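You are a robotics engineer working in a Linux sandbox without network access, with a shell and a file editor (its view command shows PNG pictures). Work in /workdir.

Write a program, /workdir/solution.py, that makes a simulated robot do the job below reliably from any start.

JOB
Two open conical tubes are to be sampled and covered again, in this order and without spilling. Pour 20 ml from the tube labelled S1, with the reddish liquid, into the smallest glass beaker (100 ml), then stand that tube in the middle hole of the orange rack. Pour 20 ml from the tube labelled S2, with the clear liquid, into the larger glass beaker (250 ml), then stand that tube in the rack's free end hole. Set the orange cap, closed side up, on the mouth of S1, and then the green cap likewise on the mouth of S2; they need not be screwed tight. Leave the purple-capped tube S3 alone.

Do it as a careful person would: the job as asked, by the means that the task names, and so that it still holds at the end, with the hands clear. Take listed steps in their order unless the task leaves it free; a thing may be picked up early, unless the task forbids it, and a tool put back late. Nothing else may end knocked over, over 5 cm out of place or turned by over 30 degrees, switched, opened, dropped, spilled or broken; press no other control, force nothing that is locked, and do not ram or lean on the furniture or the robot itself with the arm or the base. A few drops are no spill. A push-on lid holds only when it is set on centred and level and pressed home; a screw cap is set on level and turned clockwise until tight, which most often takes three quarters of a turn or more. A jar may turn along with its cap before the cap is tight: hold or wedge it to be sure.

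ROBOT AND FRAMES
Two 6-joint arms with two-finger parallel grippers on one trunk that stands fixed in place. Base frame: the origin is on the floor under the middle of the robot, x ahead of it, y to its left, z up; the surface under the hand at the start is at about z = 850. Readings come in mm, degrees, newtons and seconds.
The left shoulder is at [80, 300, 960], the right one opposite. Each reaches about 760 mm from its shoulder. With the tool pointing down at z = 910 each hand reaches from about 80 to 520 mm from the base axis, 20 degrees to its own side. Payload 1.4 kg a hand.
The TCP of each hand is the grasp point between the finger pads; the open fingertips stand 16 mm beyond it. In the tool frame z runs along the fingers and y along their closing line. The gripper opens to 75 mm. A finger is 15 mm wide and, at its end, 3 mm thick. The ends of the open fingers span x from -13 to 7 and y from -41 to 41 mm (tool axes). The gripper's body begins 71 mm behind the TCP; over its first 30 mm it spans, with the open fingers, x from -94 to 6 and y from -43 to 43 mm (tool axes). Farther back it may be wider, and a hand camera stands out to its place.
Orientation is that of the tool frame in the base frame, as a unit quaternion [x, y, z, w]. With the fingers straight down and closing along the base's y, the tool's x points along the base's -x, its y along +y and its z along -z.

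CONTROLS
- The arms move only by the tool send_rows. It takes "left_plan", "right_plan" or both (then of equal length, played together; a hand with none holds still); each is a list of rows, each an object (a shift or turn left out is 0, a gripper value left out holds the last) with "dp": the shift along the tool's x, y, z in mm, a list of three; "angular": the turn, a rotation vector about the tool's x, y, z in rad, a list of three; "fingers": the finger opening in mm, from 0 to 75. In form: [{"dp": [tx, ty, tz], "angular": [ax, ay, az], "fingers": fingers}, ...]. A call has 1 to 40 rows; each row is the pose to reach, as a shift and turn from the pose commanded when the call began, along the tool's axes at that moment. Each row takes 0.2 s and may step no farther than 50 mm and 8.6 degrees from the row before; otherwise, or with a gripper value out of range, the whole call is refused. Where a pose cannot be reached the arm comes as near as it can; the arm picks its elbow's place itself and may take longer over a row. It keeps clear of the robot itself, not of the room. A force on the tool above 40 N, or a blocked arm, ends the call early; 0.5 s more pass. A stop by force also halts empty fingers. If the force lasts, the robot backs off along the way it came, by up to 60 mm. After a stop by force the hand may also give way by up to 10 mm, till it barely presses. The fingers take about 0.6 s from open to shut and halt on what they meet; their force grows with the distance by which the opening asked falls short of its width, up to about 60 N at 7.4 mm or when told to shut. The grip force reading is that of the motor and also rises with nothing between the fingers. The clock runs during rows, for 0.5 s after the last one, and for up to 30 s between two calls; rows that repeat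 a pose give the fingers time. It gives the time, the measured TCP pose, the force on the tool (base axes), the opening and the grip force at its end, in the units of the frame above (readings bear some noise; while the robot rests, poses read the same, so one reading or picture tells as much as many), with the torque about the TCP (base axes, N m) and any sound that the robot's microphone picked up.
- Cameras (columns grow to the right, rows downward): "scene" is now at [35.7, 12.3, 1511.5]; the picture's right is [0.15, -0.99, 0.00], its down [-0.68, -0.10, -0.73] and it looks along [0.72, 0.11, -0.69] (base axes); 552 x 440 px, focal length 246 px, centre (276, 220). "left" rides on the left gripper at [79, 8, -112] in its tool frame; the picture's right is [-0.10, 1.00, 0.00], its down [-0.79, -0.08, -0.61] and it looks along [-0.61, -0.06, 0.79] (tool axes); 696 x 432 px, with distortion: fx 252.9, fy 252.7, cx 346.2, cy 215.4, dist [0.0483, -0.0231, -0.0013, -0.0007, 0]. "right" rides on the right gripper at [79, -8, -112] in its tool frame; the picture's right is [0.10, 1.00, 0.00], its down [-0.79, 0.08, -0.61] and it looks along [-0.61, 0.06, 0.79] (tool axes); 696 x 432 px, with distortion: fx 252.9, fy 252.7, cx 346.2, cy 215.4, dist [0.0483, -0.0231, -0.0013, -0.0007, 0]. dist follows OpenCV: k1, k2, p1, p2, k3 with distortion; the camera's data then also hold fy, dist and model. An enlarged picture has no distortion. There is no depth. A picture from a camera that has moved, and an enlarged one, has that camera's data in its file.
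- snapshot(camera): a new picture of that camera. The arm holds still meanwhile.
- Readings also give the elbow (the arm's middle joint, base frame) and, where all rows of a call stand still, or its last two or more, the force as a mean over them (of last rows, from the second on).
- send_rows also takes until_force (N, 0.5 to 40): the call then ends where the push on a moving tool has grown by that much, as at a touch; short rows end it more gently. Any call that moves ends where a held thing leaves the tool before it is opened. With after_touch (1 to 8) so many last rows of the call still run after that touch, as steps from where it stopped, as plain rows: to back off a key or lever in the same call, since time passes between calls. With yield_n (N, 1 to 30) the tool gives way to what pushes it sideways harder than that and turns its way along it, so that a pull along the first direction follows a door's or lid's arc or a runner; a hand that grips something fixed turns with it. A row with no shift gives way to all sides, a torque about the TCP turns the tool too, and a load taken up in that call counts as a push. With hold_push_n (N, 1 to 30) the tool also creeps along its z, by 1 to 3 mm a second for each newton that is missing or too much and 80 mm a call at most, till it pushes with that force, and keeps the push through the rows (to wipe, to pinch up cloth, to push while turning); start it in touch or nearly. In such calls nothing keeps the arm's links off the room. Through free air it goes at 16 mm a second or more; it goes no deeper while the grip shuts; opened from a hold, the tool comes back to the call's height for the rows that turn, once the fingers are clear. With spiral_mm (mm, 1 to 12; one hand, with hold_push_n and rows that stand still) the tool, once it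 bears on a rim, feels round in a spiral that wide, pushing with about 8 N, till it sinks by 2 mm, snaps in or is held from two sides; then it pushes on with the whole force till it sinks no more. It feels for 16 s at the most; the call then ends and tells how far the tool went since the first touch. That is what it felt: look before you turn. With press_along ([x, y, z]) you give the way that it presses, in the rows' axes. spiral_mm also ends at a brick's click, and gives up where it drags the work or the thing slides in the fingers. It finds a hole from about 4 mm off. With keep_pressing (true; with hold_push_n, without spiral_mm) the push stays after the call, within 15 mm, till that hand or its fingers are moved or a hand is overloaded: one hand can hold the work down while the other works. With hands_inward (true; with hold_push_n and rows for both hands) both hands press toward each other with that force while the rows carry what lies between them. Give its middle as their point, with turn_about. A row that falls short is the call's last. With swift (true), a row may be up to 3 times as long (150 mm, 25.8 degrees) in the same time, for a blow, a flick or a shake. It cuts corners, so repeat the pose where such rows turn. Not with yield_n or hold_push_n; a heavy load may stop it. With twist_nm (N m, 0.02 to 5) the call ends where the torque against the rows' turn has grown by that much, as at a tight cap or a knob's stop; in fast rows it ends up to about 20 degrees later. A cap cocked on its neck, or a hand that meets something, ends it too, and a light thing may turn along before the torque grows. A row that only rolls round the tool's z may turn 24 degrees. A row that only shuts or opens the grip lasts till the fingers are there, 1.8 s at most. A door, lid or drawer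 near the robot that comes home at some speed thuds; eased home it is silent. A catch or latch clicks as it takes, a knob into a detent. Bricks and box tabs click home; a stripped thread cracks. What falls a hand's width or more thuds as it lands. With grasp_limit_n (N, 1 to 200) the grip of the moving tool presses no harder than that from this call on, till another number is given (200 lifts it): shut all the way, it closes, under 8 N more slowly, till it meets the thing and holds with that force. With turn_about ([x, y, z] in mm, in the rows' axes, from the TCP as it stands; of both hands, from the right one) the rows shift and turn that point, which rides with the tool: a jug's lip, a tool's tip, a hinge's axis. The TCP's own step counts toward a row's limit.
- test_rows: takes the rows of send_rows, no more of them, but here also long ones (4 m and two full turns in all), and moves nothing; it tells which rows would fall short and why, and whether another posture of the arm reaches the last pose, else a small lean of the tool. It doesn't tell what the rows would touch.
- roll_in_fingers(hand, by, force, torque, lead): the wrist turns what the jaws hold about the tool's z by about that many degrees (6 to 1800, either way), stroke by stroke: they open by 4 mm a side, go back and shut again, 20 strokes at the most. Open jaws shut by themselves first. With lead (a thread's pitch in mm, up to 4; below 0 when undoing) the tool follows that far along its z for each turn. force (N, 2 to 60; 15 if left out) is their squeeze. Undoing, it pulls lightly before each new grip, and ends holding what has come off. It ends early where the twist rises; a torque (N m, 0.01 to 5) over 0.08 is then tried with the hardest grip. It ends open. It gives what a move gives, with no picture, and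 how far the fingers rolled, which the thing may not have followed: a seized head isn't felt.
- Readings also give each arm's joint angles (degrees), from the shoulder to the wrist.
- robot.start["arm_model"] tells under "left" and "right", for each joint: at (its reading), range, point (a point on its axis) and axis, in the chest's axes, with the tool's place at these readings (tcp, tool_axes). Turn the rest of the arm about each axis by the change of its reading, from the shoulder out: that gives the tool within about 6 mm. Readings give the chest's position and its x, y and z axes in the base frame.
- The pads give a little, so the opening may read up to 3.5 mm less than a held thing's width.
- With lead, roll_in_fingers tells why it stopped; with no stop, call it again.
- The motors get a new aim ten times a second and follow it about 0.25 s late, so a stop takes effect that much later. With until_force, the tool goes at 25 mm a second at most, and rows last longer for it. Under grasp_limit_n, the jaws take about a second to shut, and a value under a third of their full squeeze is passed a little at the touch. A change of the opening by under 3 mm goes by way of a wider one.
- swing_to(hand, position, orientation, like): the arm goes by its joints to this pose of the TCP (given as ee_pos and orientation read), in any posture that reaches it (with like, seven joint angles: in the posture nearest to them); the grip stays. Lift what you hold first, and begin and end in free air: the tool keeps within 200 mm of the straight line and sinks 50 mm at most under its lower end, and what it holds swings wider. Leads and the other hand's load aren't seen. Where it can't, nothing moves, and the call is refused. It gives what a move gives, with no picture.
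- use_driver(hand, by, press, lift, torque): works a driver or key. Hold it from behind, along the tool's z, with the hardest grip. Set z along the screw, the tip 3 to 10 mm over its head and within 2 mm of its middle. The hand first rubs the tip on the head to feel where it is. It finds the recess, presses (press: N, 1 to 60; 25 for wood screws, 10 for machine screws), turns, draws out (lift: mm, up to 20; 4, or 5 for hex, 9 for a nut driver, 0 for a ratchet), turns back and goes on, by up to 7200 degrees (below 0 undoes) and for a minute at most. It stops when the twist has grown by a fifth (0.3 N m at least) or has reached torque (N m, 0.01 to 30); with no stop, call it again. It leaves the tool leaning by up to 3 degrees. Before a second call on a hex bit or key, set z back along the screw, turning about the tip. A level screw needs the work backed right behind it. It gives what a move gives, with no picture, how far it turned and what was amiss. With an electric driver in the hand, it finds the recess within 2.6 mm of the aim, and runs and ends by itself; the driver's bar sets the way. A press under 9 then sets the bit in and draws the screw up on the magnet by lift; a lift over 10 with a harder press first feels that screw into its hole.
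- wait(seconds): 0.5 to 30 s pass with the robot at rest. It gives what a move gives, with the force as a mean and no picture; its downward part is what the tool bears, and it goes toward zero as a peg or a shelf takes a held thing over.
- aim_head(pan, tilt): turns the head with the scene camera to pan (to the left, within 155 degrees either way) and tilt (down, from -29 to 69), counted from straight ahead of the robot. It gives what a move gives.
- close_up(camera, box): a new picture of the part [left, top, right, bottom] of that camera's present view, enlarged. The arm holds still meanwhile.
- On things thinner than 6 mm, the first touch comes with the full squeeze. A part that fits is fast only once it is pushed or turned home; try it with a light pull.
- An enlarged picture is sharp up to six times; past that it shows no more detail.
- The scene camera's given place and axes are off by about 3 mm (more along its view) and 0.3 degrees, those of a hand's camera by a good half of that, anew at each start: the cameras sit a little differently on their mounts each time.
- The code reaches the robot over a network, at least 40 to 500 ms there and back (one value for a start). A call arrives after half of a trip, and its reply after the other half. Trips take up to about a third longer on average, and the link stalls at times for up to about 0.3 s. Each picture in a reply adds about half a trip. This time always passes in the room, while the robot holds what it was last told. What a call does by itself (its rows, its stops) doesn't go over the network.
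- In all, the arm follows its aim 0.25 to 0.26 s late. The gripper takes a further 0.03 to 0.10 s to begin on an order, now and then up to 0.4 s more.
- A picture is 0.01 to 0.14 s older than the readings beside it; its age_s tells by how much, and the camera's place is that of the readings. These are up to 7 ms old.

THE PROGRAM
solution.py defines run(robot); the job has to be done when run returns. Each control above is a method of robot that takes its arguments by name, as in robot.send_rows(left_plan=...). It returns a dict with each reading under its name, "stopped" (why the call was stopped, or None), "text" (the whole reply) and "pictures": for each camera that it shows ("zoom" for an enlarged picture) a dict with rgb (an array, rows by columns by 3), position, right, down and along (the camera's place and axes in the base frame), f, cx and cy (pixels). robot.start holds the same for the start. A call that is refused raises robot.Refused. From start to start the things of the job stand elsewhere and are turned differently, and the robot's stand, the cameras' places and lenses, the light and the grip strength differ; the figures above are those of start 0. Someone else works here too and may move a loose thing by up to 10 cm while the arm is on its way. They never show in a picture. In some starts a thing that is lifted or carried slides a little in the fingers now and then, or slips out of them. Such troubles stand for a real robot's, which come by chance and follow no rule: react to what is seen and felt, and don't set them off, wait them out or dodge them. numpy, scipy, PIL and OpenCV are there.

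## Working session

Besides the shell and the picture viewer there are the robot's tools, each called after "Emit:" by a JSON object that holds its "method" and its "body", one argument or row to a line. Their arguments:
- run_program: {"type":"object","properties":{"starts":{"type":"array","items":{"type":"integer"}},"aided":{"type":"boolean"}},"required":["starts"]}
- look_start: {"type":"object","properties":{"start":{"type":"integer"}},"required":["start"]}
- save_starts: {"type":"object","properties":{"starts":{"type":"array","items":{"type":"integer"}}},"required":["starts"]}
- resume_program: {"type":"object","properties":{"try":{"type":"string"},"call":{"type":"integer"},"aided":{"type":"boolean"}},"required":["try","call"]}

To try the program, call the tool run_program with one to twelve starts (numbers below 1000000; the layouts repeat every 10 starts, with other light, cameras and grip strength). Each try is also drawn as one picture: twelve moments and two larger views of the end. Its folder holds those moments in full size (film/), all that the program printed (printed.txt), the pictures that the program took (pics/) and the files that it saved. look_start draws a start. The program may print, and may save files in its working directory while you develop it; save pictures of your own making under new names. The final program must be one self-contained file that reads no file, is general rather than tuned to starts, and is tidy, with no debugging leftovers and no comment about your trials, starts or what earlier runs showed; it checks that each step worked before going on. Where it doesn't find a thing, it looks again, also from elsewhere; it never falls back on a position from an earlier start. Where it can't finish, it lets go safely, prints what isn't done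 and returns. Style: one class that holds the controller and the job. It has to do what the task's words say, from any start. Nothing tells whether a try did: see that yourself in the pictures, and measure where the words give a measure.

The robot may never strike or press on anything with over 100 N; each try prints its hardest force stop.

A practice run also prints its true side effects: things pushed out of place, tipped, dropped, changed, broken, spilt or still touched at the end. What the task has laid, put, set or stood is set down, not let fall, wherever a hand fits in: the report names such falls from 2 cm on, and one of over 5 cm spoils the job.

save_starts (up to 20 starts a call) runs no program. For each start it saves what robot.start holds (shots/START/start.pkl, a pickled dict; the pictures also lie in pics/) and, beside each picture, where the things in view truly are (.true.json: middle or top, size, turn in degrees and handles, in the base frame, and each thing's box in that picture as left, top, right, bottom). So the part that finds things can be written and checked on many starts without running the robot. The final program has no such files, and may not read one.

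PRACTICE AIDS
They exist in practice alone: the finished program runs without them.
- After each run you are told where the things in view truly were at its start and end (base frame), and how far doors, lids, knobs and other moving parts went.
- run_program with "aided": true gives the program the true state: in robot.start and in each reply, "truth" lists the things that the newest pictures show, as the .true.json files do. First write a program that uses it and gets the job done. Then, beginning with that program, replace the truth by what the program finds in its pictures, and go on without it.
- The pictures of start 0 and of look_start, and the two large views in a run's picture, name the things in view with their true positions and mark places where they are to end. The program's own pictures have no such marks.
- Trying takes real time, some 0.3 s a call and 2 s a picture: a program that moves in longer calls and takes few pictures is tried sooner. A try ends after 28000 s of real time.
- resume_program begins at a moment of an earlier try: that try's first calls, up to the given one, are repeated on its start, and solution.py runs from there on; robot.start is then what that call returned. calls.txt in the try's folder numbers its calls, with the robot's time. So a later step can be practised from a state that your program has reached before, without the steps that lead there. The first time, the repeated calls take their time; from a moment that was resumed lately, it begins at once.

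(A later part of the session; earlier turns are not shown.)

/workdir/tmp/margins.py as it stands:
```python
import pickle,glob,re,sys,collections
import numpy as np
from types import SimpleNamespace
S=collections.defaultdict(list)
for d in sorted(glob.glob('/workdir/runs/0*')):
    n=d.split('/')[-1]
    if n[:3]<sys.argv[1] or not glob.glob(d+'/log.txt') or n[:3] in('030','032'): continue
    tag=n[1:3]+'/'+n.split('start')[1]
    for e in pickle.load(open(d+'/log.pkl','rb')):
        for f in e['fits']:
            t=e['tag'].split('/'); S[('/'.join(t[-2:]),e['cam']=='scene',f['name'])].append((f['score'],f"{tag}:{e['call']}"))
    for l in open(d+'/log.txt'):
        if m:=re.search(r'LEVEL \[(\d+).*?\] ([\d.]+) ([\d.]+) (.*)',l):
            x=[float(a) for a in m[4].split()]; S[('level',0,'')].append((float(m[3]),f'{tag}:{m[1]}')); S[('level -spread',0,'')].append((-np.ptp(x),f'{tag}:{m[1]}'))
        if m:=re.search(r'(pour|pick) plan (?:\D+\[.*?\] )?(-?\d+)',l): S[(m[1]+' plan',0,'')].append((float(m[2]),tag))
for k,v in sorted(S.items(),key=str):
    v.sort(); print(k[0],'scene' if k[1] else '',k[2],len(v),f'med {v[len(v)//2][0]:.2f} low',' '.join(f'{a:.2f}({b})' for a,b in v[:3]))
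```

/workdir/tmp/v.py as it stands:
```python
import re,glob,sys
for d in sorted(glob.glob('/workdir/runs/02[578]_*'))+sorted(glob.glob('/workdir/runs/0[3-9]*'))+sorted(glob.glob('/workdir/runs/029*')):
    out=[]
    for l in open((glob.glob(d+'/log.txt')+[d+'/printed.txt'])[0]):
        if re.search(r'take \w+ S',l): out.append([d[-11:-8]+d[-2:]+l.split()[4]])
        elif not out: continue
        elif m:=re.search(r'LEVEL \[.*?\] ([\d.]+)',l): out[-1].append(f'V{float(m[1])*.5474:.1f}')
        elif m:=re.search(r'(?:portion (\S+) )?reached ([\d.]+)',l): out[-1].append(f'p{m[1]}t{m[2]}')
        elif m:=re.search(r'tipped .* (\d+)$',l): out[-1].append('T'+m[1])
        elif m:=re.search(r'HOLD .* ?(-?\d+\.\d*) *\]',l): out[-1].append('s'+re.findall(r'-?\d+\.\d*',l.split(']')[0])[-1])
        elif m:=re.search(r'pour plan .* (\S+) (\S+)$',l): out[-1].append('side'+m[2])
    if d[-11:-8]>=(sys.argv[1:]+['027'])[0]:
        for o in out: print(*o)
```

Emit:
{"method": "run_program", "body": {
  "starts": [100,101,102,103,104,105,106,107,108,109],
  "aided": false
}}

```text
start 100: the program ran to its end; ended at 688 s after 384 calls; force stops 0; side effects: none; picture: runs/040_start100/film.png
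truly, at the start (base frame, mm): sample tube middle [608.0, -211.0, 906.0], turned -131.0 degrees; beaker middle [658.0, -113.0, 886.0], turned 34.0 degrees; tube rack hole 3 top [430.0, -50.0, 854.0], turned -90.0 degrees; sample tube middle [548.0, 138.0, 906.0], turned -178.0 degrees; beaker middle [541.0, 11.0, 898.0], turned -131.0 degrees; tube rack hole 1 top [430.0, 34.0, 854.0], turned -90.0 degrees; tube cap middle [460.0, 130.0, 856.0], turned -90.0 degrees; tube cap middle [480.0, 200.0, 856.0], turned -90.0 degrees; sample tube middle [430.0, -134.0, 910.0], turned -90.0 degrees; tube cap middle [430.0, -134.0, 964.0], turned -90.0 degrees; tube rack middle [430.0, -50.0, 877.0], turned -90.0 degrees; tip drawer middle [575.0, 450.0, 716.0], slid to 0.0 (shut 0.0, open 380.0); sponge middle [750.0, -290.0, 866.0]; pipette stand middle [740.0, 450.0, 959.0], turned -90.0 degrees; lab cleaner bottle trigger middle [743.0, -395.0, 1030.0], turned to -0.0 degrees (shut 0.0, open 20.0); hand pipette middle [740.0, 450.0, 985.0], turned -90.0 degrees
truly, at the end (base frame, mm): sample tube middle [436.0, -49.0, 910.0], turned -115.0 degrees; beaker middle [658.0, -113.0, 886.0], turned 34.0 degrees; tube rack hole 3 top [436.0, -50.0, 854.0], turned -90.0 degrees; sample tube middle [436.0, 34.0, 910.0], turned 171.0 degrees; beaker middle [541.0, 11.0, 898.0], turned -130.0 degrees; tube rack hole 1 top [437.0, 34.0, 854.0], turned -90.0 degrees; tube cap middle [436.0, -49.0, 968.0], turned -67.0 degrees; tube cap middle [436.0, 34.0, 968.0], turned -113.0 degrees; tube cap middle [435.0, -134.0, 964.0], turned -91.0 degrees; sample tube middle [435.0, -134.0, 910.0], turned -91.0 degrees; tube rack middle [436.0, -50.0, 877.0], turned -90.0 degrees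; lab cleaner bottle trigger middle [743.0, -395.0, 1030.0], turned to -0.0 degrees (shut 0.0, open 20.0); pipette plunger middle [740.0, 450.0, 1096.0], slid to -0.0 (shut 0.0, open 14.0); hand pipette middle [740.0, 450.0, 985.0], turned -90.0 degrees; tip drawer middle [575.0, 450.0, 716.0], slid to 0.0 (shut 0.0, open 380.0); pipette stand middle [740.0, 450.0, 959.0], turned -90.0 degrees
truly, parts that move: tip drawer slides from 0 (shut) to 380 (open) mm: 0 at the start, 0 to 0 on the way, 0 at the end; lab cleaner bottle trigger turns from 0 (shut) to 20 (open) degrees: -0 at the start, -0 to -0 on the way, -0 at the end; dial turns from 0 (shut) to 355 (open) degrees: 0 at the start, 0 to 0 on the way, 0 at the end; pipette plunger slides from 0 (shut) to 14 (open) mm: -0 at the start, -0 to -0 on the way, -0 at the end; heater dial turns from 0 (shut) to 140 (open) degrees: 0 at the start, 0 to 0 on the way, 0 at the end; vortex speed dial turns from 0 (shut) to 120 (open) degrees: 0 at the start, 0 to 0 on the way, 0 at the end; heater switch turns from 0 (shut) to 24 (open) degrees: -0 at the start, -0 to -0 on the way, -0 at the end; vortex switch turns from 0 (shut) to 24 (open) degrees: -0 at the start, -0 to -0 on the way, -0 at the end
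20.3 ml of S1 are in the small beaker.
19.2 ml of S2 are in the large beaker.
Both tubes are sampled, in the rack and covered.

start 101: the program ran to its end; ended at 683 s after 401 calls; force stops 0; side effects: none; picture: runs/040_start101/film.png
truly, at the start (base frame, mm): sample tube middle [504.0, -146.0, 906.0], turned -13.0 degrees; beaker middle [588.0, -86.0, 886.0], turned -41.0 degrees; tube rack hole 3 top [430.0, 0.0, 854.0], turned -90.0 degrees; sample tube middle [623.0, 158.0, 906.0], turned 54.0 degrees; beaker middle [555.0, 37.0, 898.0], turned 23.0 degrees; tube rack hole 1 top [430.0, 84.0, 854.0], turned -90.0 degrees; tube cap middle [460.0, 180.0, 856.0], turned -90.0 degrees; tube cap middle [480.0, 250.0, 856.0], turned -90.0 degrees; sample tube middle [430.0, -84.0, 910.0], turned -90.0 degrees; tube cap middle [430.0, -84.0, 964.0], turned -90.0 degrees; tube rack middle [430.0, 0.0, 877.0], turned -90.0 degrees; tip drawer middle [575.0, 500.0, 716.0], slid to 0.0 (shut 0.0, open 380.0); sponge middle [750.0, -240.0, 866.0]; lab cleaner bottle trigger middle [743.0, -345.0, 1030.0], turned to -0.0 degrees (shut 0.0, open 20.0); lab cleaner bottle middle [770.0, -360.0, 962.0], turned -30.0 degrees; pipette stand middle [740.0, 500.0, 959.0], turned -90.0 degrees
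truly, at the end (base frame, mm): sample tube middle [435.0, 3.0, 910.0], turned -72.0 degrees; beaker middle [588.0, -86.0, 886.0], turned -41.0 degrees; tube rack hole 3 top [435.0, 3.0, 854.0], turned -92.0 degrees; sample tube middle [437.0, 87.0, 910.0], turned 50.0 degrees; beaker middle [555.0, 37.0, 898.0], turned 23.0 degrees; tube rack hole 1 top [437.0, 87.0, 854.0], turned -92.0 degrees; tube cap middle [435.0, 3.0, 968.0], turned -56.0 degrees; tube cap middle [437.0, 87.0, 968.0], turned -115.0 degrees; tube cap middle [432.0, -81.0, 964.0], turned -92.0 degrees; sample tube middle [432.0, -81.0, 910.0], turned -92.0 degrees; lab cleaner bottle trigger middle [743.0, -345.0, 1030.0], turned to -0.0 degrees (shut 0.0, open 20.0); tube rack middle [435.0, 3.0, 877.0], turned -92.0 degrees; pipette plunger middle [740.0, 500.0, 1096.0], slid to -0.0 (shut 0.0, open 14.0); hand pipette middle [740.0, 500.0, 985.0], turned -90.0 degrees; tip drawer middle [575.0, 500.0, 716.0], slid to 0.0 (shut 0.0, open 380.0); lab cleaner bottle middle [770.0, -360.0, 962.0], turned -30.0 degrees
truly, parts that move: tip drawer slides from 0 (shut) to 380 (open) mm: 0 at the start, 0 to 0 on the way, 0 at the end; lab cleaner bottle trigger turns from 0 (shut) to 20 (open) degrees: -0 at the start, -0 to -0 on the way, -0 at the end; dial turns from 0 (shut) to 355 (open) degrees: 0 at the start, 0 to 0 on the way, 0 at the end; pipette plunger slides from 0 (shut) to 14 (open) mm: -0 at the start, -0 to -0 on the way, -0 at the end; vortex switch turns from 0 (shut) to 24 (open) degrees: -0 at the start, -0 to -0 on the way, -0 at the end; vortex speed dial turns from 0 (shut) to 120 (open) degrees: 0 at the start, 0 to 0 on the way, 0 at the end; heater switch turns from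 0 (shut) to 24 (open) degrees: -0 at the start, -0 to -0 on the way, -0 at the end; tube drawer slides from 0 (shut) to 380 (open) mm: 0 at the start, 0 to 0 on the way, 0 at the end
19.2 ml of S1 are in the small beaker.
20.0 ml of S2 are in the large beaker.
Both tubes are sampled, in the rack and covered.

start 102: the program ran to its end; ended at 705 s after 399 calls; force stops 0; side effects: none; picture: runs/040_start102/film.png
truly, at the start (base frame, mm): sample tube middle [599.0, -274.0, 906.0], turned -150.0 degrees; beaker middle [618.0, -115.0, 886.0], turned 157.0 degrees; sample tube middle [463.0, 99.0, 906.0], turned 27.0 degrees; beaker middle [489.0, 10.0, 898.0], turned -69.0 degrees; tube rack hole 1 top [380.0, 34.0, 854.0], turned -90.0 degrees; tube cap middle [410.0, 130.0, 856.0], turned -90.0 degrees; tube cap middle [430.0, 200.0, 856.0], turned -90.0 degrees; sample tube middle [380.0, -134.0, 910.0], turned -90.0 degrees; tube cap middle [380.0, -134.0, 964.0], turned -90.0 degrees; tube rack middle [380.0, -50.0, 877.0], turned -90.0 degrees; tip drawer middle [525.0, 450.0, 716.0], slid to 0.0 (shut 0.0, open 380.0); sponge middle [700.0, -290.0, 866.0]; pipette stand middle [690.0, 450.0, 959.0], turned -90.0 degrees; lab cleaner bottle trigger middle [693.0, -395.0, 1030.0], turned to -0.0 degrees (shut 0.0, open 20.0); lab cleaner bottle middle [720.0, -410.0, 962.0], turned -30.0 degrees; hand pipette middle [690.0, 450.0, 985.0], turned -90.0 degrees
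truly, at the end (base frame, mm): sample tube middle [384.0, -50.0, 910.0], turned -132.0 degrees; beaker middle [618.0, -115.0, 886.0], turned 157.0 degrees; tube rack hole 3 top [383.0, -51.0, 854.0], turned -91.0 degrees; sample tube middle [383.0, 33.0, 910.0], turned 43.0 degrees; beaker middle [489.0, 10.0, 898.0], turned -69.0 degrees; tube rack hole 1 top [385.0, 33.0, 854.0], turned -91.0 degrees; tube cap middle [384.0, -50.0, 968.0], turned -68.0 degrees; tube cap middle [383.0, 33.0, 968.0], turned -115.0 degrees; tube cap middle [382.0, -135.0, 964.0], turned -91.0 degrees; sample tube middle [382.0, -135.0, 910.0], turned -91.0 degrees; tube rack middle [383.0, -51.0, 877.0], turned -91.0 degrees; lab cleaner bottle trigger middle [693.0, -395.0, 1030.0], turned to -0.0 degrees (shut 0.0, open 20.0); pipette plunger middle [690.0, 450.0, 1096.0], slid to -0.0 (shut 0.0, open 14.0); hand pipette middle [690.0, 450.0, 985.0], turned -90.0 degrees; pipette stand middle [690.0, 450.0, 959.0], turned -90.0 degrees; tip drawer middle [525.0, 450.0, 716.0], slid to 0.0 (shut 0.0, open 380.0)
truly, parts that move: tip drawer slides from 0 (shut) to 380 (open) mm: 0 at the start, 0 to 0 on the way, 0 at the end; lab cleaner bottle trigger turns from 0 (shut) to 20 (open) degrees: -0 at the start, -0 to -0 on the way, -0 at the end; dial turns from 0 (shut) to 355 (open) degrees: 0 at the start, 0 to 0 on the way, 0 at the end; pipette plunger slides from 0 (shut) to 14 (open) mm: -0 at the start, -0 to -0 on the way, -0 at the end; balance switch turns from 0 (shut) to 24 (open) degrees: -0 at the start, -0 to -0 on the way, -0 at the end; heater switch turns from 0 (shut) to 24 (open) degrees: -0 at the start, -0 to -0 on the way, -0 at the end; heater dial turns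 from 0 (shut) to 140 (open) degrees: 0 at the start, 0 to 0 on the way, 0 at the end
19.7 ml of S1 are in the small beaker.
19.9 ml of S2 are in the large beaker.
Both tubes are sampled, in the rack and covered.

start 103: the program ran to its end; ended at 604 s after 404 calls; force stops 0; side effects: none; picture: runs/040_start103/film.png
truly, at the start (base frame, mm): sample tube middle [509.0, -277.0, 906.0], turned 148.0 degrees; beaker middle [666.0, -135.0, 886.0], turned 155.0 degrees; tube rack hole 3 top [430.0, -50.0, 854.0], turned -90.0 degrees; sample tube middle [594.0, 124.0, 906.0], turned 96.0 degrees; beaker middle [563.0, 28.0, 898.0], turned 140.0 degrees; tube rack hole 1 top [430.0, 34.0, 854.0], turned -90.0 degrees; tube cap middle [460.0, 130.0, 856.0], turned -90.0 degrees; tube cap middle [480.0, 200.0, 856.0], turned -90.0 degrees; sample tube middle [430.0, -134.0, 910.0], turned -90.0 degrees; tube cap middle [430.0, -134.0, 964.0], turned -90.0 degrees; tube rack middle [430.0, -50.0, 877.0], turned -90.0 degrees; tip drawer middle [575.0, 450.0, 716.0], slid to 0.0 (shut 0.0, open 380.0); pipette stand middle [740.0, 450.0, 959.0], turned -90.0 degrees; hand pipette middle [740.0, 450.0, 985.0], turned -90.0 degrees; tube drawer middle [571.0, 450.0, 539.0], slid to 0.0 (shut 0.0, open 380.0); pipette plunger middle [740.0, 450.0, 1096.0], slid to -0.0 (shut 0.0, open 14.0)
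truly, at the end (base frame, mm): sample tube middle [434.0, -50.0, 910.0], turned 163.0 degrees; beaker middle [666.0, -135.0, 886.0], turned 155.0 degrees; tube rack hole 3 top [435.0, -51.0, 854.0], turned -91.0 degrees; sample tube middle [437.0, 32.0, 910.0], turned 111.0 degrees; beaker middle [563.0, 28.0, 898.0], turned 140.0 degrees; tube rack hole 1 top [437.0, 33.0, 854.0], turned -91.0 degrees; tube cap middle [434.0, -50.0, 968.0], turned -68.0 degrees; tube cap middle [437.0, 32.0, 968.0], turned -112.0 degrees; tube cap middle [433.0, -135.0, 964.0], turned -91.0 degrees; sample tube middle [433.0, -135.0, 910.0], turned -91.0 degrees; tube rack middle [435.0, -51.0, 877.0], turned -91.0 degrees; lab cleaner bottle trigger middle [743.0, -395.0, 1030.0], turned to -0.0 degrees (shut 0.0, open 20.0); pipette plunger middle [740.0, 450.0, 1096.0], slid to -0.0 (shut 0.0, open 14.0); hand pipette middle [740.0, 450.0, 985.0], turned -90.0 degrees; tip drawer middle [575.0, 450.0, 716.0], slid to 0.0 (shut 0.0, open 380.0); pipette stand middle [740.0, 450.0, 959.0], turned -90.0 degrees
truly, parts that move: tip drawer slides from 0 (shut) to 380 (open) mm: 0 at the start, 0 to 0 on the way, 0 at the end; tube drawer slides from 0 (shut) to 380 (open) mm: 0 at the start, 0 to 0 on the way, 0 at the end; pipette plunger slides from 0 (shut) to 14 (open) mm: -0 at the start, -0 to -0 on the way, -0 at the end; lab cleaner bottle trigger turns from 0 (shut) to 20 (open) degrees: -0 at the start, -0 to -0 on the way, -0 at the end; dial turns from 0 (shut) to 355 (open) degrees: 0 at the start, 0 to 0 on the way, 0 at the end; heater switch turns from 0 (shut) to 24 (open) degrees: -0 at the start, -0 to -0 on the way, -0 at the end; heater dial turns from 0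 (shut) to 140 (open) degrees: 0 at the start, 0 to 0 on the way, 0 at the end; vortex speed dial turns from 0 (shut) to 120 (open) degrees: 0 at the start, 0 to 0 on the way, 0 at the end
19.0 ml of S1 are in the small beaker.
18.8 ml of S2 are in the large beaker.
Both tubes are sampled, in the rack and covered.

start 104: the program ran to its end; ended at 723 s after 459 calls; force stops 0; side effects: none; picture: runs/040_start104/film.png
truly, at the start (base frame, mm): sample tube middle [563.0, -251.0, 906.0], turned -30.0 degrees; beaker middle [461.0, -235.0, 886.0], turned 64.0 degrees; tube rack hole 3 top [380.0, -50.0, 854.0], turned -90.0 degrees; sample tube middle [496.0, 83.0, 906.0], turned -119.0 degrees; beaker middle [542.0, -28.0, 898.0], turned -7.0 degrees; tube rack hole 1 top [380.0, 34.0, 854.0], turned -90.0 degrees; tube cap middle [410.0, 130.0, 856.0], turned -90.0 degrees; tube cap middle [430.0, 200.0, 856.0], turned -90.0 degrees; sample tube middle [380.0, -134.0, 910.0], turned -90.0 degrees; tube cap middle [380.0, -134.0, 964.0], turned -90.0 degrees; tube rack middle [380.0, -50.0, 877.0], turned -90.0 degrees; tip drawer middle [525.0, 450.0, 716.0], slid to 0.0 (shut 0.0, open 380.0); pipette stand middle [690.0, 450.0, 959.0], turned -90.0 degrees; hand pipette middle [690.0, 450.0, 985.0], turned -90.0 degrees; sponge middle [700.0, -290.0, 866.0]; tube drawer middle [521.0, 450.0, 539.0], slid to 0.0 (shut 0.0, open 380.0)
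truly, at the end (base frame, mm): sample tube middle [385.0, -49.0, 910.0], turned -19.0 degrees; beaker middle [461.0, -235.0, 886.0], turned 64.0 degrees; tube rack hole 3 top [385.0, -51.0, 854.0], turned -91.0 degrees; sample tube middle [386.0, 32.0, 910.0], turned -142.0 degrees; beaker middle [542.0, -28.0, 898.0], turned -7.0 degrees; tube rack hole 1 top [386.0, 33.0, 854.0], turned -91.0 degrees; tube cap middle [385.0, -49.0, 968.0], turned -69.0 degrees; tube cap middle [386.0, 32.0, 968.0], turned -116.0 degrees; tube cap middle [383.0, -135.0, 964.0], turned -91.0 degrees; sample tube middle [383.0, -135.0, 910.0], turned -91.0 degrees; tube rack middle [385.0, -51.0, 877.0], turned -91.0 degrees; lab cleaner bottle trigger middle [693.0, -395.0, 1030.0], turned to -0.0 degrees (shut 0.0, open 20.0); pipette plunger middle [690.0, 450.0, 1096.0], slid to -0.0 (shut 0.0, open 14.0); hand pipette middle [690.0, 450.0, 985.0], turned -90.0 degrees; pipette stand middle [690.0, 450.0, 959.0], turned -90.0 degrees; tip drawer middle [525.0, 450.0, 716.0], slid to 0.0 (shut 0.0, open 380.0)
truly, parts that move: tip drawer slides from 0 (shut) to 380 (open) mm: 0 at the start, 0 to 0 on the way, 0 at the end; tube drawer slides from 0 (shut) to 380 (open) mm: 0 at the start, 0 to 0 on the way, 0 at the end; lab cleaner bottle trigger turns from 0 (shut) to 20 (open) degrees: -0 at the start, -0 to -0 on the way, -0 at the end; dial turns from 0 (shut) to 355 (open) degrees: 0 at the start, 0 to 0 on the way, 0 at the end; pipette plunger slides from 0 (shut) to 14 (open) mm: -0 at the start, -0 to -0 on the way, -0 at the end; vortex speed dial turns from 0 (shut) to 120 (open) degrees: 0 at the start, 0 to 0 on the way, 0 at the end; heater switch turns from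 0 (shut) to 24 (open) degrees: -0 at the start, -0 to -0 on the way, -0 at the end; vortex switch turns from 0 (shut) to 24 (open) degrees: -0 at the start, -0 to -0 on the way, -0 at the end
19.3 ml of S1 are in the small beaker.
TROUBLE the tube slides in the fingers
Once more, since the tube slides in the fingers.
18.9 ml of S2 are in the large beaker.
Both tubes are sampled, in the rack and covered.

start 105: the program ran to its end; ended at 758 s after 381 calls; force stops 0; side effects: none; picture: runs/040_start105/film.png
truly, at the start (base frame, mm): sample tube middle [488.0, -225.0, 906.0], turned 49.0 degrees; beaker middle [651.0, -93.0, 886.0], turned 39.0 degrees; tube rack hole 3 top [430.0, 50.0, 854.0], turned -90.0 degrees; sample tube middle [642.0, 151.0, 906.0], turned -173.0 degrees; beaker middle [546.0, 86.0, 898.0], turned 39.0 degrees; tube rack hole 1 top [430.0, 134.0, 854.0], turned -90.0 degrees; tube cap middle [460.0, 230.0, 856.0], turned -90.0 degrees; tube cap middle [480.0, 300.0, 856.0], turned -90.0 degrees; tube rack middle [430.0, 50.0, 877.0], turned -90.0 degrees; sample tube middle [430.0, -34.0, 910.0], turned -90.0 degrees; tube cap middle [430.0, -34.0, 964.0], turned -90.0 degrees; tip drawer middle [575.0, 550.0, 716.0], slid to 0.0 (shut 0.0, open 380.0); pipette stand middle [740.0, 550.0, 959.0], turned -90.0 degrees; hand pipette middle [740.0, 550.0, 985.0], turned -90.0 degrees
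truly, at the end (base frame, mm): sample tube middle [436.0, 51.0, 910.0], turned 54.0 degrees; beaker middle [651.0, -93.0, 886.0], turned 39.0 degrees; tube rack hole 3 top [436.0, 49.0, 854.0], turned -92.0 degrees; sample tube middle [437.0, 134.0, 911.0], turned -148.0 degrees; beaker middle [546.0, 86.0, 898.0], turned 39.0 degrees; tube rack hole 1 top [438.0, 133.0, 854.0], turned -92.0 degrees; tube cap middle [436.0, 51.0, 968.0], turned -58.0 degrees; tube cap middle [437.0, 134.0, 969.0], turned -112.0 degrees; tube cap middle [433.0, -35.0, 964.0], turned -92.0 degrees; sample tube middle [433.0, -35.0, 910.0], turned -92.0 degrees; tube rack middle [436.0, 49.0, 877.0], turned -92.0 degrees; lab cleaner bottle trigger middle [743.0, -295.0, 1030.0], turned to -0.0 degrees (shut 0.0, open 20.0); pipette plunger middle [740.0, 550.0, 1096.0], slid to -0.0 (shut 0.0, open 14.0); hand pipette middle [740.0, 550.0, 985.0], turned -90.0 degrees; lab cleaner bottle middle [770.0, -310.0, 962.0], turned -30.0 degrees
truly, parts that move: tip drawer slides from 0 (shut) to 380 (open) mm: 0 at the start, 0 to 0 on the way, 0 at the end; lab cleaner bottle trigger turns from 0 (shut) to 20 (open) degrees: -0 at the start, -0 to -0 on the way, -0 at the end; pipette plunger slides from 0 (shut) to 14 (open) mm: -0 at the start, -0 to -0 on the way, -0 at the end; dial turns from 0 (shut) to 355 (open) degrees: 0 at the start, 0 to 0 on the way, 0 at the end; heater dial turns from 0 (shut) to 140 (open) degrees: 0 at the start, 0 to 0 on the way, 0 at the end; vortex switch turns from 0 (shut) to 24 (open) degrees: -0 at the start, -0 to -0 on the way, -0 at the end; vortex speed dial turns from 0 (shut) to 120 (open) degrees: 0 at the start, 0 to 0 on the way, 0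 at the end; heater switch turns from 0 (shut) to 24 (open) degrees: -0 at the start, -0 to -0 on the way, -0 at the end
19.7 ml of S1 are in the small beaker.
19.2 ml of S2 are in the large beaker.
Both tubes are sampled, in the rack and covered.

start 106: the program ran to its end; ended at 664 s after 392 calls; force stops 0; side effects: none; picture: runs/040_start106/film.png
truly, at the start (base frame, mm): sample tube middle [483.0, -123.0, 906.0], turned -26.0 degrees; beaker middle [631.0, -116.0, 886.0], turned -65.0 degrees; tube rack hole 3 top [430.0, 50.0, 854.0], turned -90.0 degrees; sample tube middle [530.0, 113.0, 906.0], turned 170.0 degrees; beaker middle [658.0, 185.0, 898.0], turned 34.0 degrees; tube rack hole 1 top [430.0, 134.0, 854.0], turned -90.0 degrees; tube cap middle [460.0, 230.0, 856.0], turned -90.0 degrees; tube cap middle [480.0, 300.0, 856.0], turned -90.0 degrees; tube rack middle [430.0, 50.0, 877.0], turned -90.0 degrees; sample tube middle [430.0, -34.0, 910.0], turned -90.0 degrees; tube cap middle [430.0, -34.0, 964.0], turned -90.0 degrees; tip drawer middle [575.0, 550.0, 716.0], slid to 0.0 (shut 0.0, open 380.0); sponge middle [750.0, -190.0, 866.0]; lab cleaner bottle trigger middle [743.0, -295.0, 1030.0], turned to -0.0 degrees (shut 0.0, open 20.0); lab cleaner bottle middle [770.0, -310.0, 962.0], turned -30.0 degrees; pipette stand middle [740.0, 550.0, 959.0], turned -90.0 degrees
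truly, at the end (base frame, mm): sample tube middle [434.0, 51.0, 910.0], turned -13.0 degrees; beaker middle [631.0, -116.0, 886.0], turned -65.0 degrees; tube rack hole 3 top [434.0, 50.0, 854.0], turned -91.0 degrees; sample tube middle [434.0, 135.0, 910.0], turned -178.0 degrees; beaker middle [658.0, 185.0, 898.0], turned 34.0 degrees; tube rack hole 1 top [436.0, 134.0, 854.0], turned -91.0 degrees; tube cap middle [434.0, 51.0, 968.0], turned -59.0 degrees; tube cap middle [434.0, 135.0, 968.0], turned -128.0 degrees; tube cap middle [432.0, -34.0, 964.0], turned -91.0 degrees; tube rack middle [434.0, 50.0, 877.0], turned -91.0 degrees; sample tube middle [432.0, -34.0, 910.0], turned -91.0 degrees; lab cleaner bottle trigger middle [743.0, -295.0, 1030.0], turned to -0.0 degrees (shut 0.0, open 20.0); pipette plunger middle [740.0, 550.0, 1096.0], slid to -0.0 (shut 0.0, open 14.0); lab cleaner bottle middle [770.0, -310.0, 962.0], turned -30.0 degrees; hand pipette middle [740.0, 550.0, 985.0], turned -90.0 degrees
truly, parts that move: tip drawer slides from 0 (shut) to 380 (open) mm: 0 at the start, 0 to 0 on the way, 0 at the end; lab cleaner bottle trigger turns from 0 (shut) to 20 (open) degrees: -0 at the start, -0 to -0 on the way, -0 at the end; dial turns from 0 (shut) to 355 (open) degrees: 0 at the start, 0 to 0 on the way, 0 at the end; pipette plunger slides from 0 (shut) to 14 (open) mm: -0 at the start, -0 to -0 on the way, -0 at the end; heater switch turns from 0 (shut) to 24 (open) degrees: -0 at the start, -0 to -0 on the way, -0 at the end; vortex switch turns from 0 (shut) to 24 (open) degrees: -0 at the start, -0 to -0 on the way, -0 at the end; vortex speed dial turns from 0 (shut) to 120 (open) degrees: 0 at the start, 0 to 0 on the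 way, 0 at the end; tube drawer slides from 0 (shut) to 380 (open) mm: 0 at the start, 0 to 0 on the way, 0 at the end
19.1 ml of S1 are in the small beaker.
18.9 ml of S2 are in the large beaker.
Both tubes are sampled, in the rack and covered.

start 107: the program ran to its end; ended at 887 s after 524 calls; force stops 0; side effects: none; picture: runs/040_start107/film.png
truly, at the start (base frame, mm): sample tube middle [531.0, -212.0, 906.0], turned 173.0 degrees; beaker middle [589.0, -108.0, 886.0], turned -177.0 degrees; tube rack hole 3 top [430.0, 0.0, 854.0], turned -90.0 degrees; sample tube middle [541.0, 204.0, 906.0], turned -24.0 degrees; beaker middle [651.0, 91.0, 898.0], turned -77.0 degrees; tube rack hole 1 top [430.0, 84.0, 854.0], turned -90.0 degrees; tube cap middle [460.0, 180.0, 856.0], turned -90.0 degrees; tube cap middle [480.0, 250.0, 856.0], turned -90.0 degrees; sample tube middle [430.0, -84.0, 910.0], turned -90.0 degrees; tube cap middle [430.0, -84.0, 964.0], turned -90.0 degrees; tube rack middle [430.0, 0.0, 877.0], turned -90.0 degrees; tip drawer middle [575.0, 500.0, 716.0], slid to 0.0 (shut 0.0, open 380.0); sponge middle [750.0, -240.0, 866.0]; lab cleaner bottle trigger middle [743.0, -345.0, 1030.0], turned to -0.0 degrees (shut 0.0, open 20.0); lab cleaner bottle middle [770.0, -360.0, 962.0], turned -30.0 degrees; pipette stand middle [740.0, 500.0, 959.0], turned -90.0 degrees
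truly, at the end (base frame, mm): sample tube middle [435.0, 1.0, 910.0], turned -164.0 degrees; beaker middle [589.0, -108.0, 886.0], turned -177.0 degrees; tube rack hole 3 top [434.0, -1.0, 854.0], turned -91.0 degrees; sample tube middle [436.0, 82.0, 910.0], turned -28.0 degrees; beaker middle [651.0, 91.0, 898.0], turned -77.0 degrees; tube rack hole 1 top [436.0, 83.0, 854.0], turned -91.0 degrees; tube cap middle [435.0, 1.0, 968.0], turned -60.0 degrees; tube cap middle [436.0, 82.0, 968.0], turned -114.0 degrees; tube cap middle [433.0, -85.0, 964.0], turned -91.0 degrees; sample tube middle [433.0, -85.0, 910.0], turned -91.0 degrees; lab cleaner bottle trigger middle [743.0, -345.0, 1030.0], turned to -0.0 degrees (shut 0.0, open 20.0); tube rack middle [434.0, -1.0, 877.0], turned -91.0 degrees; pipette plunger middle [740.0, 500.0, 1096.0], slid to -0.0 (shut 0.0, open 14.0); hand pipette middle [740.0, 500.0, 985.0], turned -90.0 degrees; lab cleaner bottle middle [770.0, -360.0, 962.0], turned -30.0 degrees; tip drawer middle [575.0, 500.0, 716.0], slid to 0.0 (shut 0.0, open 380.0)
truly, parts that move: tip drawer slides from 0 (shut) to 380 (open) mm: 0 at the start, 0 to 0 on the way, 0 at the end; lab cleaner bottle trigger turns from 0 (shut) to 20 (open) degrees: -0 at the start, -0 to -0 on the way, -0 at the end; dial turns from 0 (shut) to 355 (open) degrees: 0 at the start, 0 to 0 on the way, 0 at the end; pipette plunger slides from 0 (shut) to 14 (open) mm: -0 at the start, -0 to -0 on the way, -0 at the end; heater dial turns from 0 (shut) to 140 (open) degrees: 0 at the start, 0 to 0 on the way, 0 at the end; heater switch turns from 0 (shut) to 24 (open) degrees: -0 at the start, -0 to -0 on the way, -0 at the end; vortex speed dial turns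 from 0 (shut) to 120 (open) degrees: 0 at the start, 0 to 0 on the way, 0 at the end; vortex switch turns from 0 (shut) to 24 (open) degrees: -0 at the start, -0 to -0 on the way, -0 at the end
21.0 ml of S1 are in the small beaker.
TROUBLE the tube slides in the fingers
Once more, since the tube slides in the fingers.
21.0 ml of S2 are in the large beaker.
TROUBLE the tube slides in the fingers
Once more, since the tube slides in the fingers.
Both tubes are sampled, in the rack and covered.

start 108: the program ran to its end; ended at 600 s after 385 calls; force stops 0; side effects: none; picture: runs/040_start108/film.png
truly, at the start (base frame, mm): sample tube middle [606.0, -105.0, 906.0], turned -58.0 degrees; beaker middle [518.0, -110.0, 886.0], turned 108.0 degrees; tube rack hole 3 top [430.0, 50.0, 854.0], turned -90.0 degrees; sample tube middle [545.0, 182.0, 906.0], turned 98.0 degrees; beaker middle [537.0, 71.0, 898.0], turned 24.0 degrees; tube rack hole 1 top [430.0, 134.0, 854.0], turned -90.0 degrees; tube cap middle [460.0, 230.0, 856.0], turned -90.0 degrees; tube cap middle [480.0, 300.0, 856.0], turned -90.0 degrees; tube rack middle [430.0, 50.0, 877.0], turned -90.0 degrees; sample tube middle [430.0, -34.0, 910.0], turned -90.0 degrees; tube cap middle [430.0, -34.0, 964.0], turned -90.0 degrees; tip drawer middle [575.0, 550.0, 716.0], slid to 0.0 (shut 0.0, open 380.0); sponge middle [750.0, -190.0, 866.0]; lab cleaner bottle trigger middle [743.0, -295.0, 1030.0], turned to -0.0 degrees (shut 0.0, open 20.0); lab cleaner bottle middle [770.0, -310.0, 962.0], turned -30.0 degrees; pipette stand middle [740.0, 550.0, 959.0], turned -90.0 degrees
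truly, at the end (base frame, mm): sample tube middle [435.0, 53.0, 910.0], turned -61.0 degrees; beaker middle [518.0, -110.0, 886.0], turned 108.0 degrees; tube rack hole 3 top [436.0, 51.0, 854.0], turned -92.0 degrees; sample tube middle [438.0, 136.0, 910.0], turned 88.0 degrees; beaker middle [537.0, 71.0, 898.0], turned 24.0 degrees; tube rack hole 1 top [438.0, 135.0, 854.0], turned -92.0 degrees; tube cap middle [435.0, 53.0, 968.0], turned -62.0 degrees; tube cap middle [438.0, 136.0, 968.0], turned -114.0 degrees; tube cap middle [433.0, -33.0, 964.0], turned -91.0 degrees; tube rack middle [436.0, 51.0, 877.0], turned -92.0 degrees; sample tube middle [433.0, -33.0, 910.0], turned -91.0 degrees; lab cleaner bottle trigger middle [743.0, -295.0, 1030.0], turned to -0.0 degrees (shut 0.0, open 20.0); pipette plunger middle [740.0, 550.0, 1096.0], slid to -0.0 (shut 0.0, open 14.0); hand pipette middle [740.0, 550.0, 985.0], turned -90.0 degrees; lab cleaner bottle middle [770.0, -310.0, 962.0], turned -30.0 degrees
truly, parts that move: tip drawer slides from 0 (shut) to 380 (open) mm: 0 at the start, 0 to 0 on the way, 0 at the end; lab cleaner bottle trigger turns from 0 (shut) to 20 (open) degrees: -0 at the start, -0 to -0 on the way, -0 at the end; dial turns from 0 (shut) to 355 (open) degrees: 0 at the start, 0 to 0 on the way, 0 at the end; pipette plunger slides from 0 (shut) to 14 (open) mm: -0 at the start, -0 to -0 on the way, -0 at the end; vortex switch turns from 0 (shut) to 24 (open) degrees: -0 at the start, -0 to -0 on the way, -0 at the end; vortex speed dial turns from 0 (shut) to 120 (open) degrees: 0 at the start, 0 to 0 on the way, 0 at the end; heater switch turns from 0 (shut) to 24 (open) degrees: -0 at the start, -0 to -0 on the way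, -0 at the end; tube drawer slides from 0 (shut) to 380 (open) mm: 0 at the start, 0 to 0 on the way, 0 at the end
20.3 ml of S1 are in the small beaker.
19.0 ml of S2 are in the large beaker.
Both tubes are sampled, in the rack and covered.

start 109: the program ran to its end; ended at 752 s after 453 calls; force stops 0; side effects: none; picture: runs/040_start109/film.png
truly, at the start (base frame, mm): sample tube middle [525.0, -283.0, 906.0], turned 69.0 degrees; beaker middle [481.0, -207.0, 886.0], turned -80.0 degrees; tube rack hole 3 top [430.0, 0.0, 854.0], turned -90.0 degrees; sample tube middle [636.0, 156.0, 906.0], turned 80.0 degrees; beaker middle [588.0, 59.0, 898.0], turned 151.0 degrees; tube rack hole 1 top [430.0, 84.0, 854.0], turned -90.0 degrees; tube cap middle [460.0, 180.0, 856.0], turned -90.0 degrees; tube cap middle [480.0, 250.0, 856.0], turned -90.0 degrees; tube rack middle [430.0, 0.0, 877.0], turned -90.0 degrees; tip drawer middle [575.0, 500.0, 716.0], slid to 0.0 (shut 0.0, open 380.0); sample tube middle [430.0, -84.0, 910.0], turned -90.0 degrees; tube cap middle [430.0, -84.0, 964.0], turned -90.0 degrees; pipette stand middle [740.0, 500.0, 959.0], turned -90.0 degrees; hand pipette middle [740.0, 500.0, 985.0], turned -90.0 degrees; tube drawer middle [571.0, 500.0, 539.0], slid to 0.0 (shut 0.0, open 380.0)
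truly, at the end (base frame, mm): sample tube middle [435.0, 1.0, 910.0], turned 133.0 degrees; beaker middle [481.0, -207.0, 886.0], turned -80.0 degrees; tube rack hole 3 top [436.0, 0.0, 854.0], turned -91.0 degrees; sample tube middle [439.0, 83.0, 910.0], turned 111.0 degrees; beaker middle [588.0, 59.0, 898.0], turned 151.0 degrees; tube rack hole 1 top [437.0, 84.0, 854.0], turned -91.0 degrees; tube cap middle [435.0, 1.0, 968.0], turned -64.0 degrees; tube cap middle [439.0, 83.0, 968.0], turned -113.0 degrees; tube cap middle [433.0, -84.0, 964.0], turned -91.0 degrees; sample tube middle [433.0, -84.0, 910.0], turned -91.0 degrees; lab cleaner bottle trigger middle [743.0, -345.0, 1030.0], turned to -0.0 degrees (shut 0.0, open 20.0); tube rack middle [436.0, 0.0, 877.0], turned -91.0 degrees; pipette plunger middle [740.0, 500.0, 1096.0], slid to -0.0 (shut 0.0, open 14.0); hand pipette middle [740.0, 500.0, 985.0], turned -90.0 degrees; tip drawer middle [575.0, 500.0, 716.0], slid to 0.0 (shut 0.0, open 380.0); lab cleaner bottle middle [770.0, -360.0, 962.0], turned -30.0 degrees
truly, parts that move: tip drawer slides from 0 (shut) to 380 (open) mm: 0 at the start, 0 to 0 on the way, 0 at the end; tube drawer slides from 0 (shut) to 380 (open) mm: 0 at the start, 0 to 0 on the way, 0 at the end; lab cleaner bottle trigger turns from 0 (shut) to 20 (open) degrees: -0 at the start, -0 to -0 on the way, -0 at the end; pipette plunger slides from 0 (shut) to 14 (open) mm: -0 at the start, -0 to -0 on the way, -0 at the end; dial turns from 0 (shut) to 355 (open) degrees: 0 at the start, 0 to 0 on the way, 0 at the end; vortex switch turns from 0 (shut) to 24 (open) degrees: -0 at the start, -0 to -0 on the way, -0 at the end; vortex speed dial turns from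 0 (shut) to 120 (open) degrees: 0 at the start, 0 to 0 on the way, 0 at the end; heater switch turns from 0 (shut) to 24 (open) degrees: -0 at the start, -0 to -0 on the way, -0 at the end
20.5 ml of S1 are in the small beaker.
TROUBLE the tube slides in the fingers
Once more, since the tube slides in the fingers.
20.4 ml of S2 are in the large beaker.
Both tubes are sampled, in the rack and covered.
```

```bash
cd /workdir && tail -qn1 runs/040_*/log.txt && python3 tmp/v.py 040 && python3 tmp/margins.py 040 2>&1 | cut -c1-200 | head -40
```

```text
688 calls 384 peak MB 289
683 calls 401 peak MB 290
705 calls 399 peak MB 301
604 calls 404 peak MB 287
723 calls 459 peak MB 293
757 calls 381 peak MB 298
664 calls 392 peak MB 286
887 calls 524 peak MB 294
600 calls 385 peak MB 292
752 calls 453 peak MB 296
40_00S1 s-1. V36.7 side-48 p14.0t80.7 s-1.2 V21.8 p3.6t82.3 s-1.3 V18.6 p1.3t82.8 s-1.3 V18.0 p0.9t83.2 s-1.3 V16.4
40_00S2 s-1. V41.3 side-48 p14.0t78.9 s-1.4 V29.4 p5.7t81.2 s-1.5 V23.4 p1.5t81.9 s-1.5 V22.0
40_01S1 s-0.3 V36.3 side48 p14.0t81.1 s-0.3 V25.3 p6.3t83.4 s-0.4 V17.7 p0.9t83.8 s-0.5 V17.1
40_01S2 s-0. V41.3 side-56 p14.0t78.9 s-0.4 V30.0 p6.1t80.9 s-0.6 V25.9 p3.3t82.2 s-0.8 V22.4 p0.8t82.6 s-0.8 V21.2
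40_02S1 s-0.5 V36.4 side-56 p14.0t81.1 s-0.7 V22.2 p4.0t82.9 s-0.7 V18.0 p1.1t83.4 s-0.8 V16.8
40_02S2 s-0.9 V41.3 side56 p14.0t79.2 s-0.8 V26.0 p3.3t80.7 s-0.5 V21.4
40_03S1 s0.3 V36.6 side-48 p14.0t81.2 s0. V23.8 p5.0t83.3 s-0.2 V17.6
40_03S2 s-0.2 V41.8 side-48 p14.0t78.8 s-0.5 V29.0 p5.0t80.7 s-0.7 V23.5 p1.2t81.2 s-0.9 V22.9
40_04S1 s-0.7 V36.6 side-48 p14.0t81.2 s-1. V21.1 p3.2t82.5 s-0.9 V17.7 p0.8t82.9 s-1.1 V17.4
40_04S2 s-0.4 V41.3 side-48 p14.0t78.8 s-7.3 V33.0 side48
40_04S2 s-2.9 V33.2 side-48 p8.4t79.8 s-5.1 V27.6 side48 p4.5t80.2 s-5.2 V23.2 side-48 p1.3t81.5 s-4.9 V22.9 p1.2t82.3 s-4.9 V22.3
40_05S1 s-0.5 V36.1 side-56 p14.0t81.3 s-0.6 V20.0 p2.8t82.6 s-1. V17.2 p0.8t82.9 s-0.8 V16.4
40_05S2 s-1. V41.4 side56 p14.0t78.8 s-1.4 V29.6 p5.7t80.9 s-1.6 V22.2
40_06S1 s-1.4 V36.3 side-56 p14.0t81.0 s-1.4 V20.5 p2.9t82.3 s-1.3 V17.6 p0.9t82.7 s-3.4 V17.2
40_06S2 s-0.8 V41.1 side-48 p14.0t79.1 s-1.2 V30.5 p6.6t81.4 s-1.2 V23.8 p1.9t82.2 s-1.2 V22.2
40_07S1 s-0.3 V36.3 side-56 p14.0t81.2 s-0.5 V24.5 p5.8t83.4 s-1.8 V19.3 p2.1t84.3 s-2.3 V18.3 p1.4t84.6 s-2.3 V15.3
40_07S2 s-0.1 V41.4 side48 p14.0t78.8 s-2.5 V28.0 p4.6t80.8 s-13.7 V28.1 side56
40_07S2 s-2.2 V27.8 side-48 p4.5t80.2 s-4.7 V27.0 side56 p3.9t80.2 s-4.9 V24.6 p2.3t81.1 s-3.8 V24.0 p1.9t81.9 s-1.9 V20.5
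40_07S2
40_08S1 s-0.6 V36.4 side48 p14.0t81.4 s-0.8 V25.0 p6.0t83.8 s-0.8 V18.6 p1.5t84.4 s-0.8 V16.1
40_08S2 s-0.6 V41.4 side-48 p14.0t79.3 s-0.6 V29.0 p5.3t81.6 s-0.9 V24.0 p1.8t82.3 s-0.9 V22.4
40_09S1 s-0.2 V36.6 side48 p14.0t80.9 s-3.5 V25.7 p6.4t82.4 s-3.5 V20.6 p2.9t83.6 s-3.5 V18.5 p1.4t84.2 s-4.4 V16.0
40_09S2 s-4.7 V41.2 side48 p14.0t78.7 s-7. V29.1 side48
40_09S2 s-0.4 V29.1 side-56 p5.5t79.6 s0.4 V26.9 p4.0t81.4 s0.4 V24.1 p2.1t82.2 s4.6 V20.7
close_in/spot  S1 20 med 0.69 low 0.60(40/102:48) 0.61(40/108:51) 0.63(40/109:51)
close_in/spot  S2 29 med 0.69 low 0.54(40/103:151) 0.55(40/103:141) 0.55(40/103:154)
close_in/spot  green cap 30 med 0.75 low 0.65(40/103:339) 0.72(40/102:335) 0.72(40/101:347)
close_in/spot  orange cap 30 med 0.82 low 0.79(40/105:268) 0.79(40/102:285) 0.80(40/108:277)
dispense/check_hold  ends 180 med 0.79 low 0.49(40/109:180) 0.49(40/109:182) 0.68(40/107:314)
dispense/check_hold scene ends 90 med 0.79 low 0.71(40/105:95) 0.71(40/105:107) 0.71(40/107:96)
hunt/spot scene S1 10 med 0.80 low 0.71(40/108:40) 0.77(40/102:40) 0.77(40/105:40)
hunt/spot scene S2 29 med 0.87 low 0.81(40/105:41) 0.81(40/105:158) 0.85(40/104:41)
hunt/spot scene green cap 20 med 0.72 low 0.69(40/105:45) 0.69(40/105:316) 0.70(40/109:45)
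hunt/spot scene large beaker 29 med 0.79 low 0.75(40/103:43) 0.76(40/106:43) 0.76(40/106:186)
hunt/spot scene orange cap 20 med 0.86 low 0.84(40/102:277) 0.85(40/102:44) 0.85(40/109:44)
hunt/spot scene small beaker 25 med 0.74 low 0.58(40/106:269) 0.58(40/106:185) 0.58(40/106:161)
inspect/rack_views  green cap 20 med 0.70 low 0.62(40/108:372) 0.62(40/108:374) 0.64(40/101:388)
inspect/rack_views  orange cap 40 med 0.86 low 0.81(40/106:314) 0.81(40/106:316) 0.83(40/106:388)
inspect/rack_views  top 40 med 0.96 low 0.93(40/108:265) 0.93(40/108:267) 0.93(40/105:251)
lean_over/spot  large beaker 35 med 0.52 low 0.32(40/103:205) 0.34(40/103:191) 0.36(40/100:215)
lean_over/spot  small beaker 32 med 0.49 low 0.22(40/106:85) 0.23(40/106:97) 0.31(40/105:86)
level -spread   90 med -0.20 low -6.10(40/106:196) -2.40(40/104:262) -1.90(40/107:272)
level   90 med 0.58 low 0.24(40/107:272) 0.34(40/102:40) 0.37(40/103:78)
pick plan   20 med 22.00 low 18.00(40/101) 18.00(40/105) 18.00(40/106)
pour plan   29 med 15.00 low -2.00(40/107) 2.00(40/104) 6.00(40/109)
see_load/rack_views  S1 54 med 0.61 low 0.59(40/103:112) 0.59(40/103:114) 0.59(40/104:115)
see_load/rack_views  S2 50 med 0.68 low 0.62(40/103:223) 0.62(40/103:225) 0.63(40/108:233)
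see_load/rack_views  green cap 72 med 0.54 low 0.46(40/108:359) 0.46(40/108:361) 0.48(40/105:355)
see_load/rack_views  orange cap 62 med 0.69 low 0.57(40/103:281) 0.57(40/103:283) 0.63(40/102:295)
see_load/rack_views  top 134 med 0.88 low 0.74(40/103:314) 0.74(40/103:316) 0.76(40/108:306)
```

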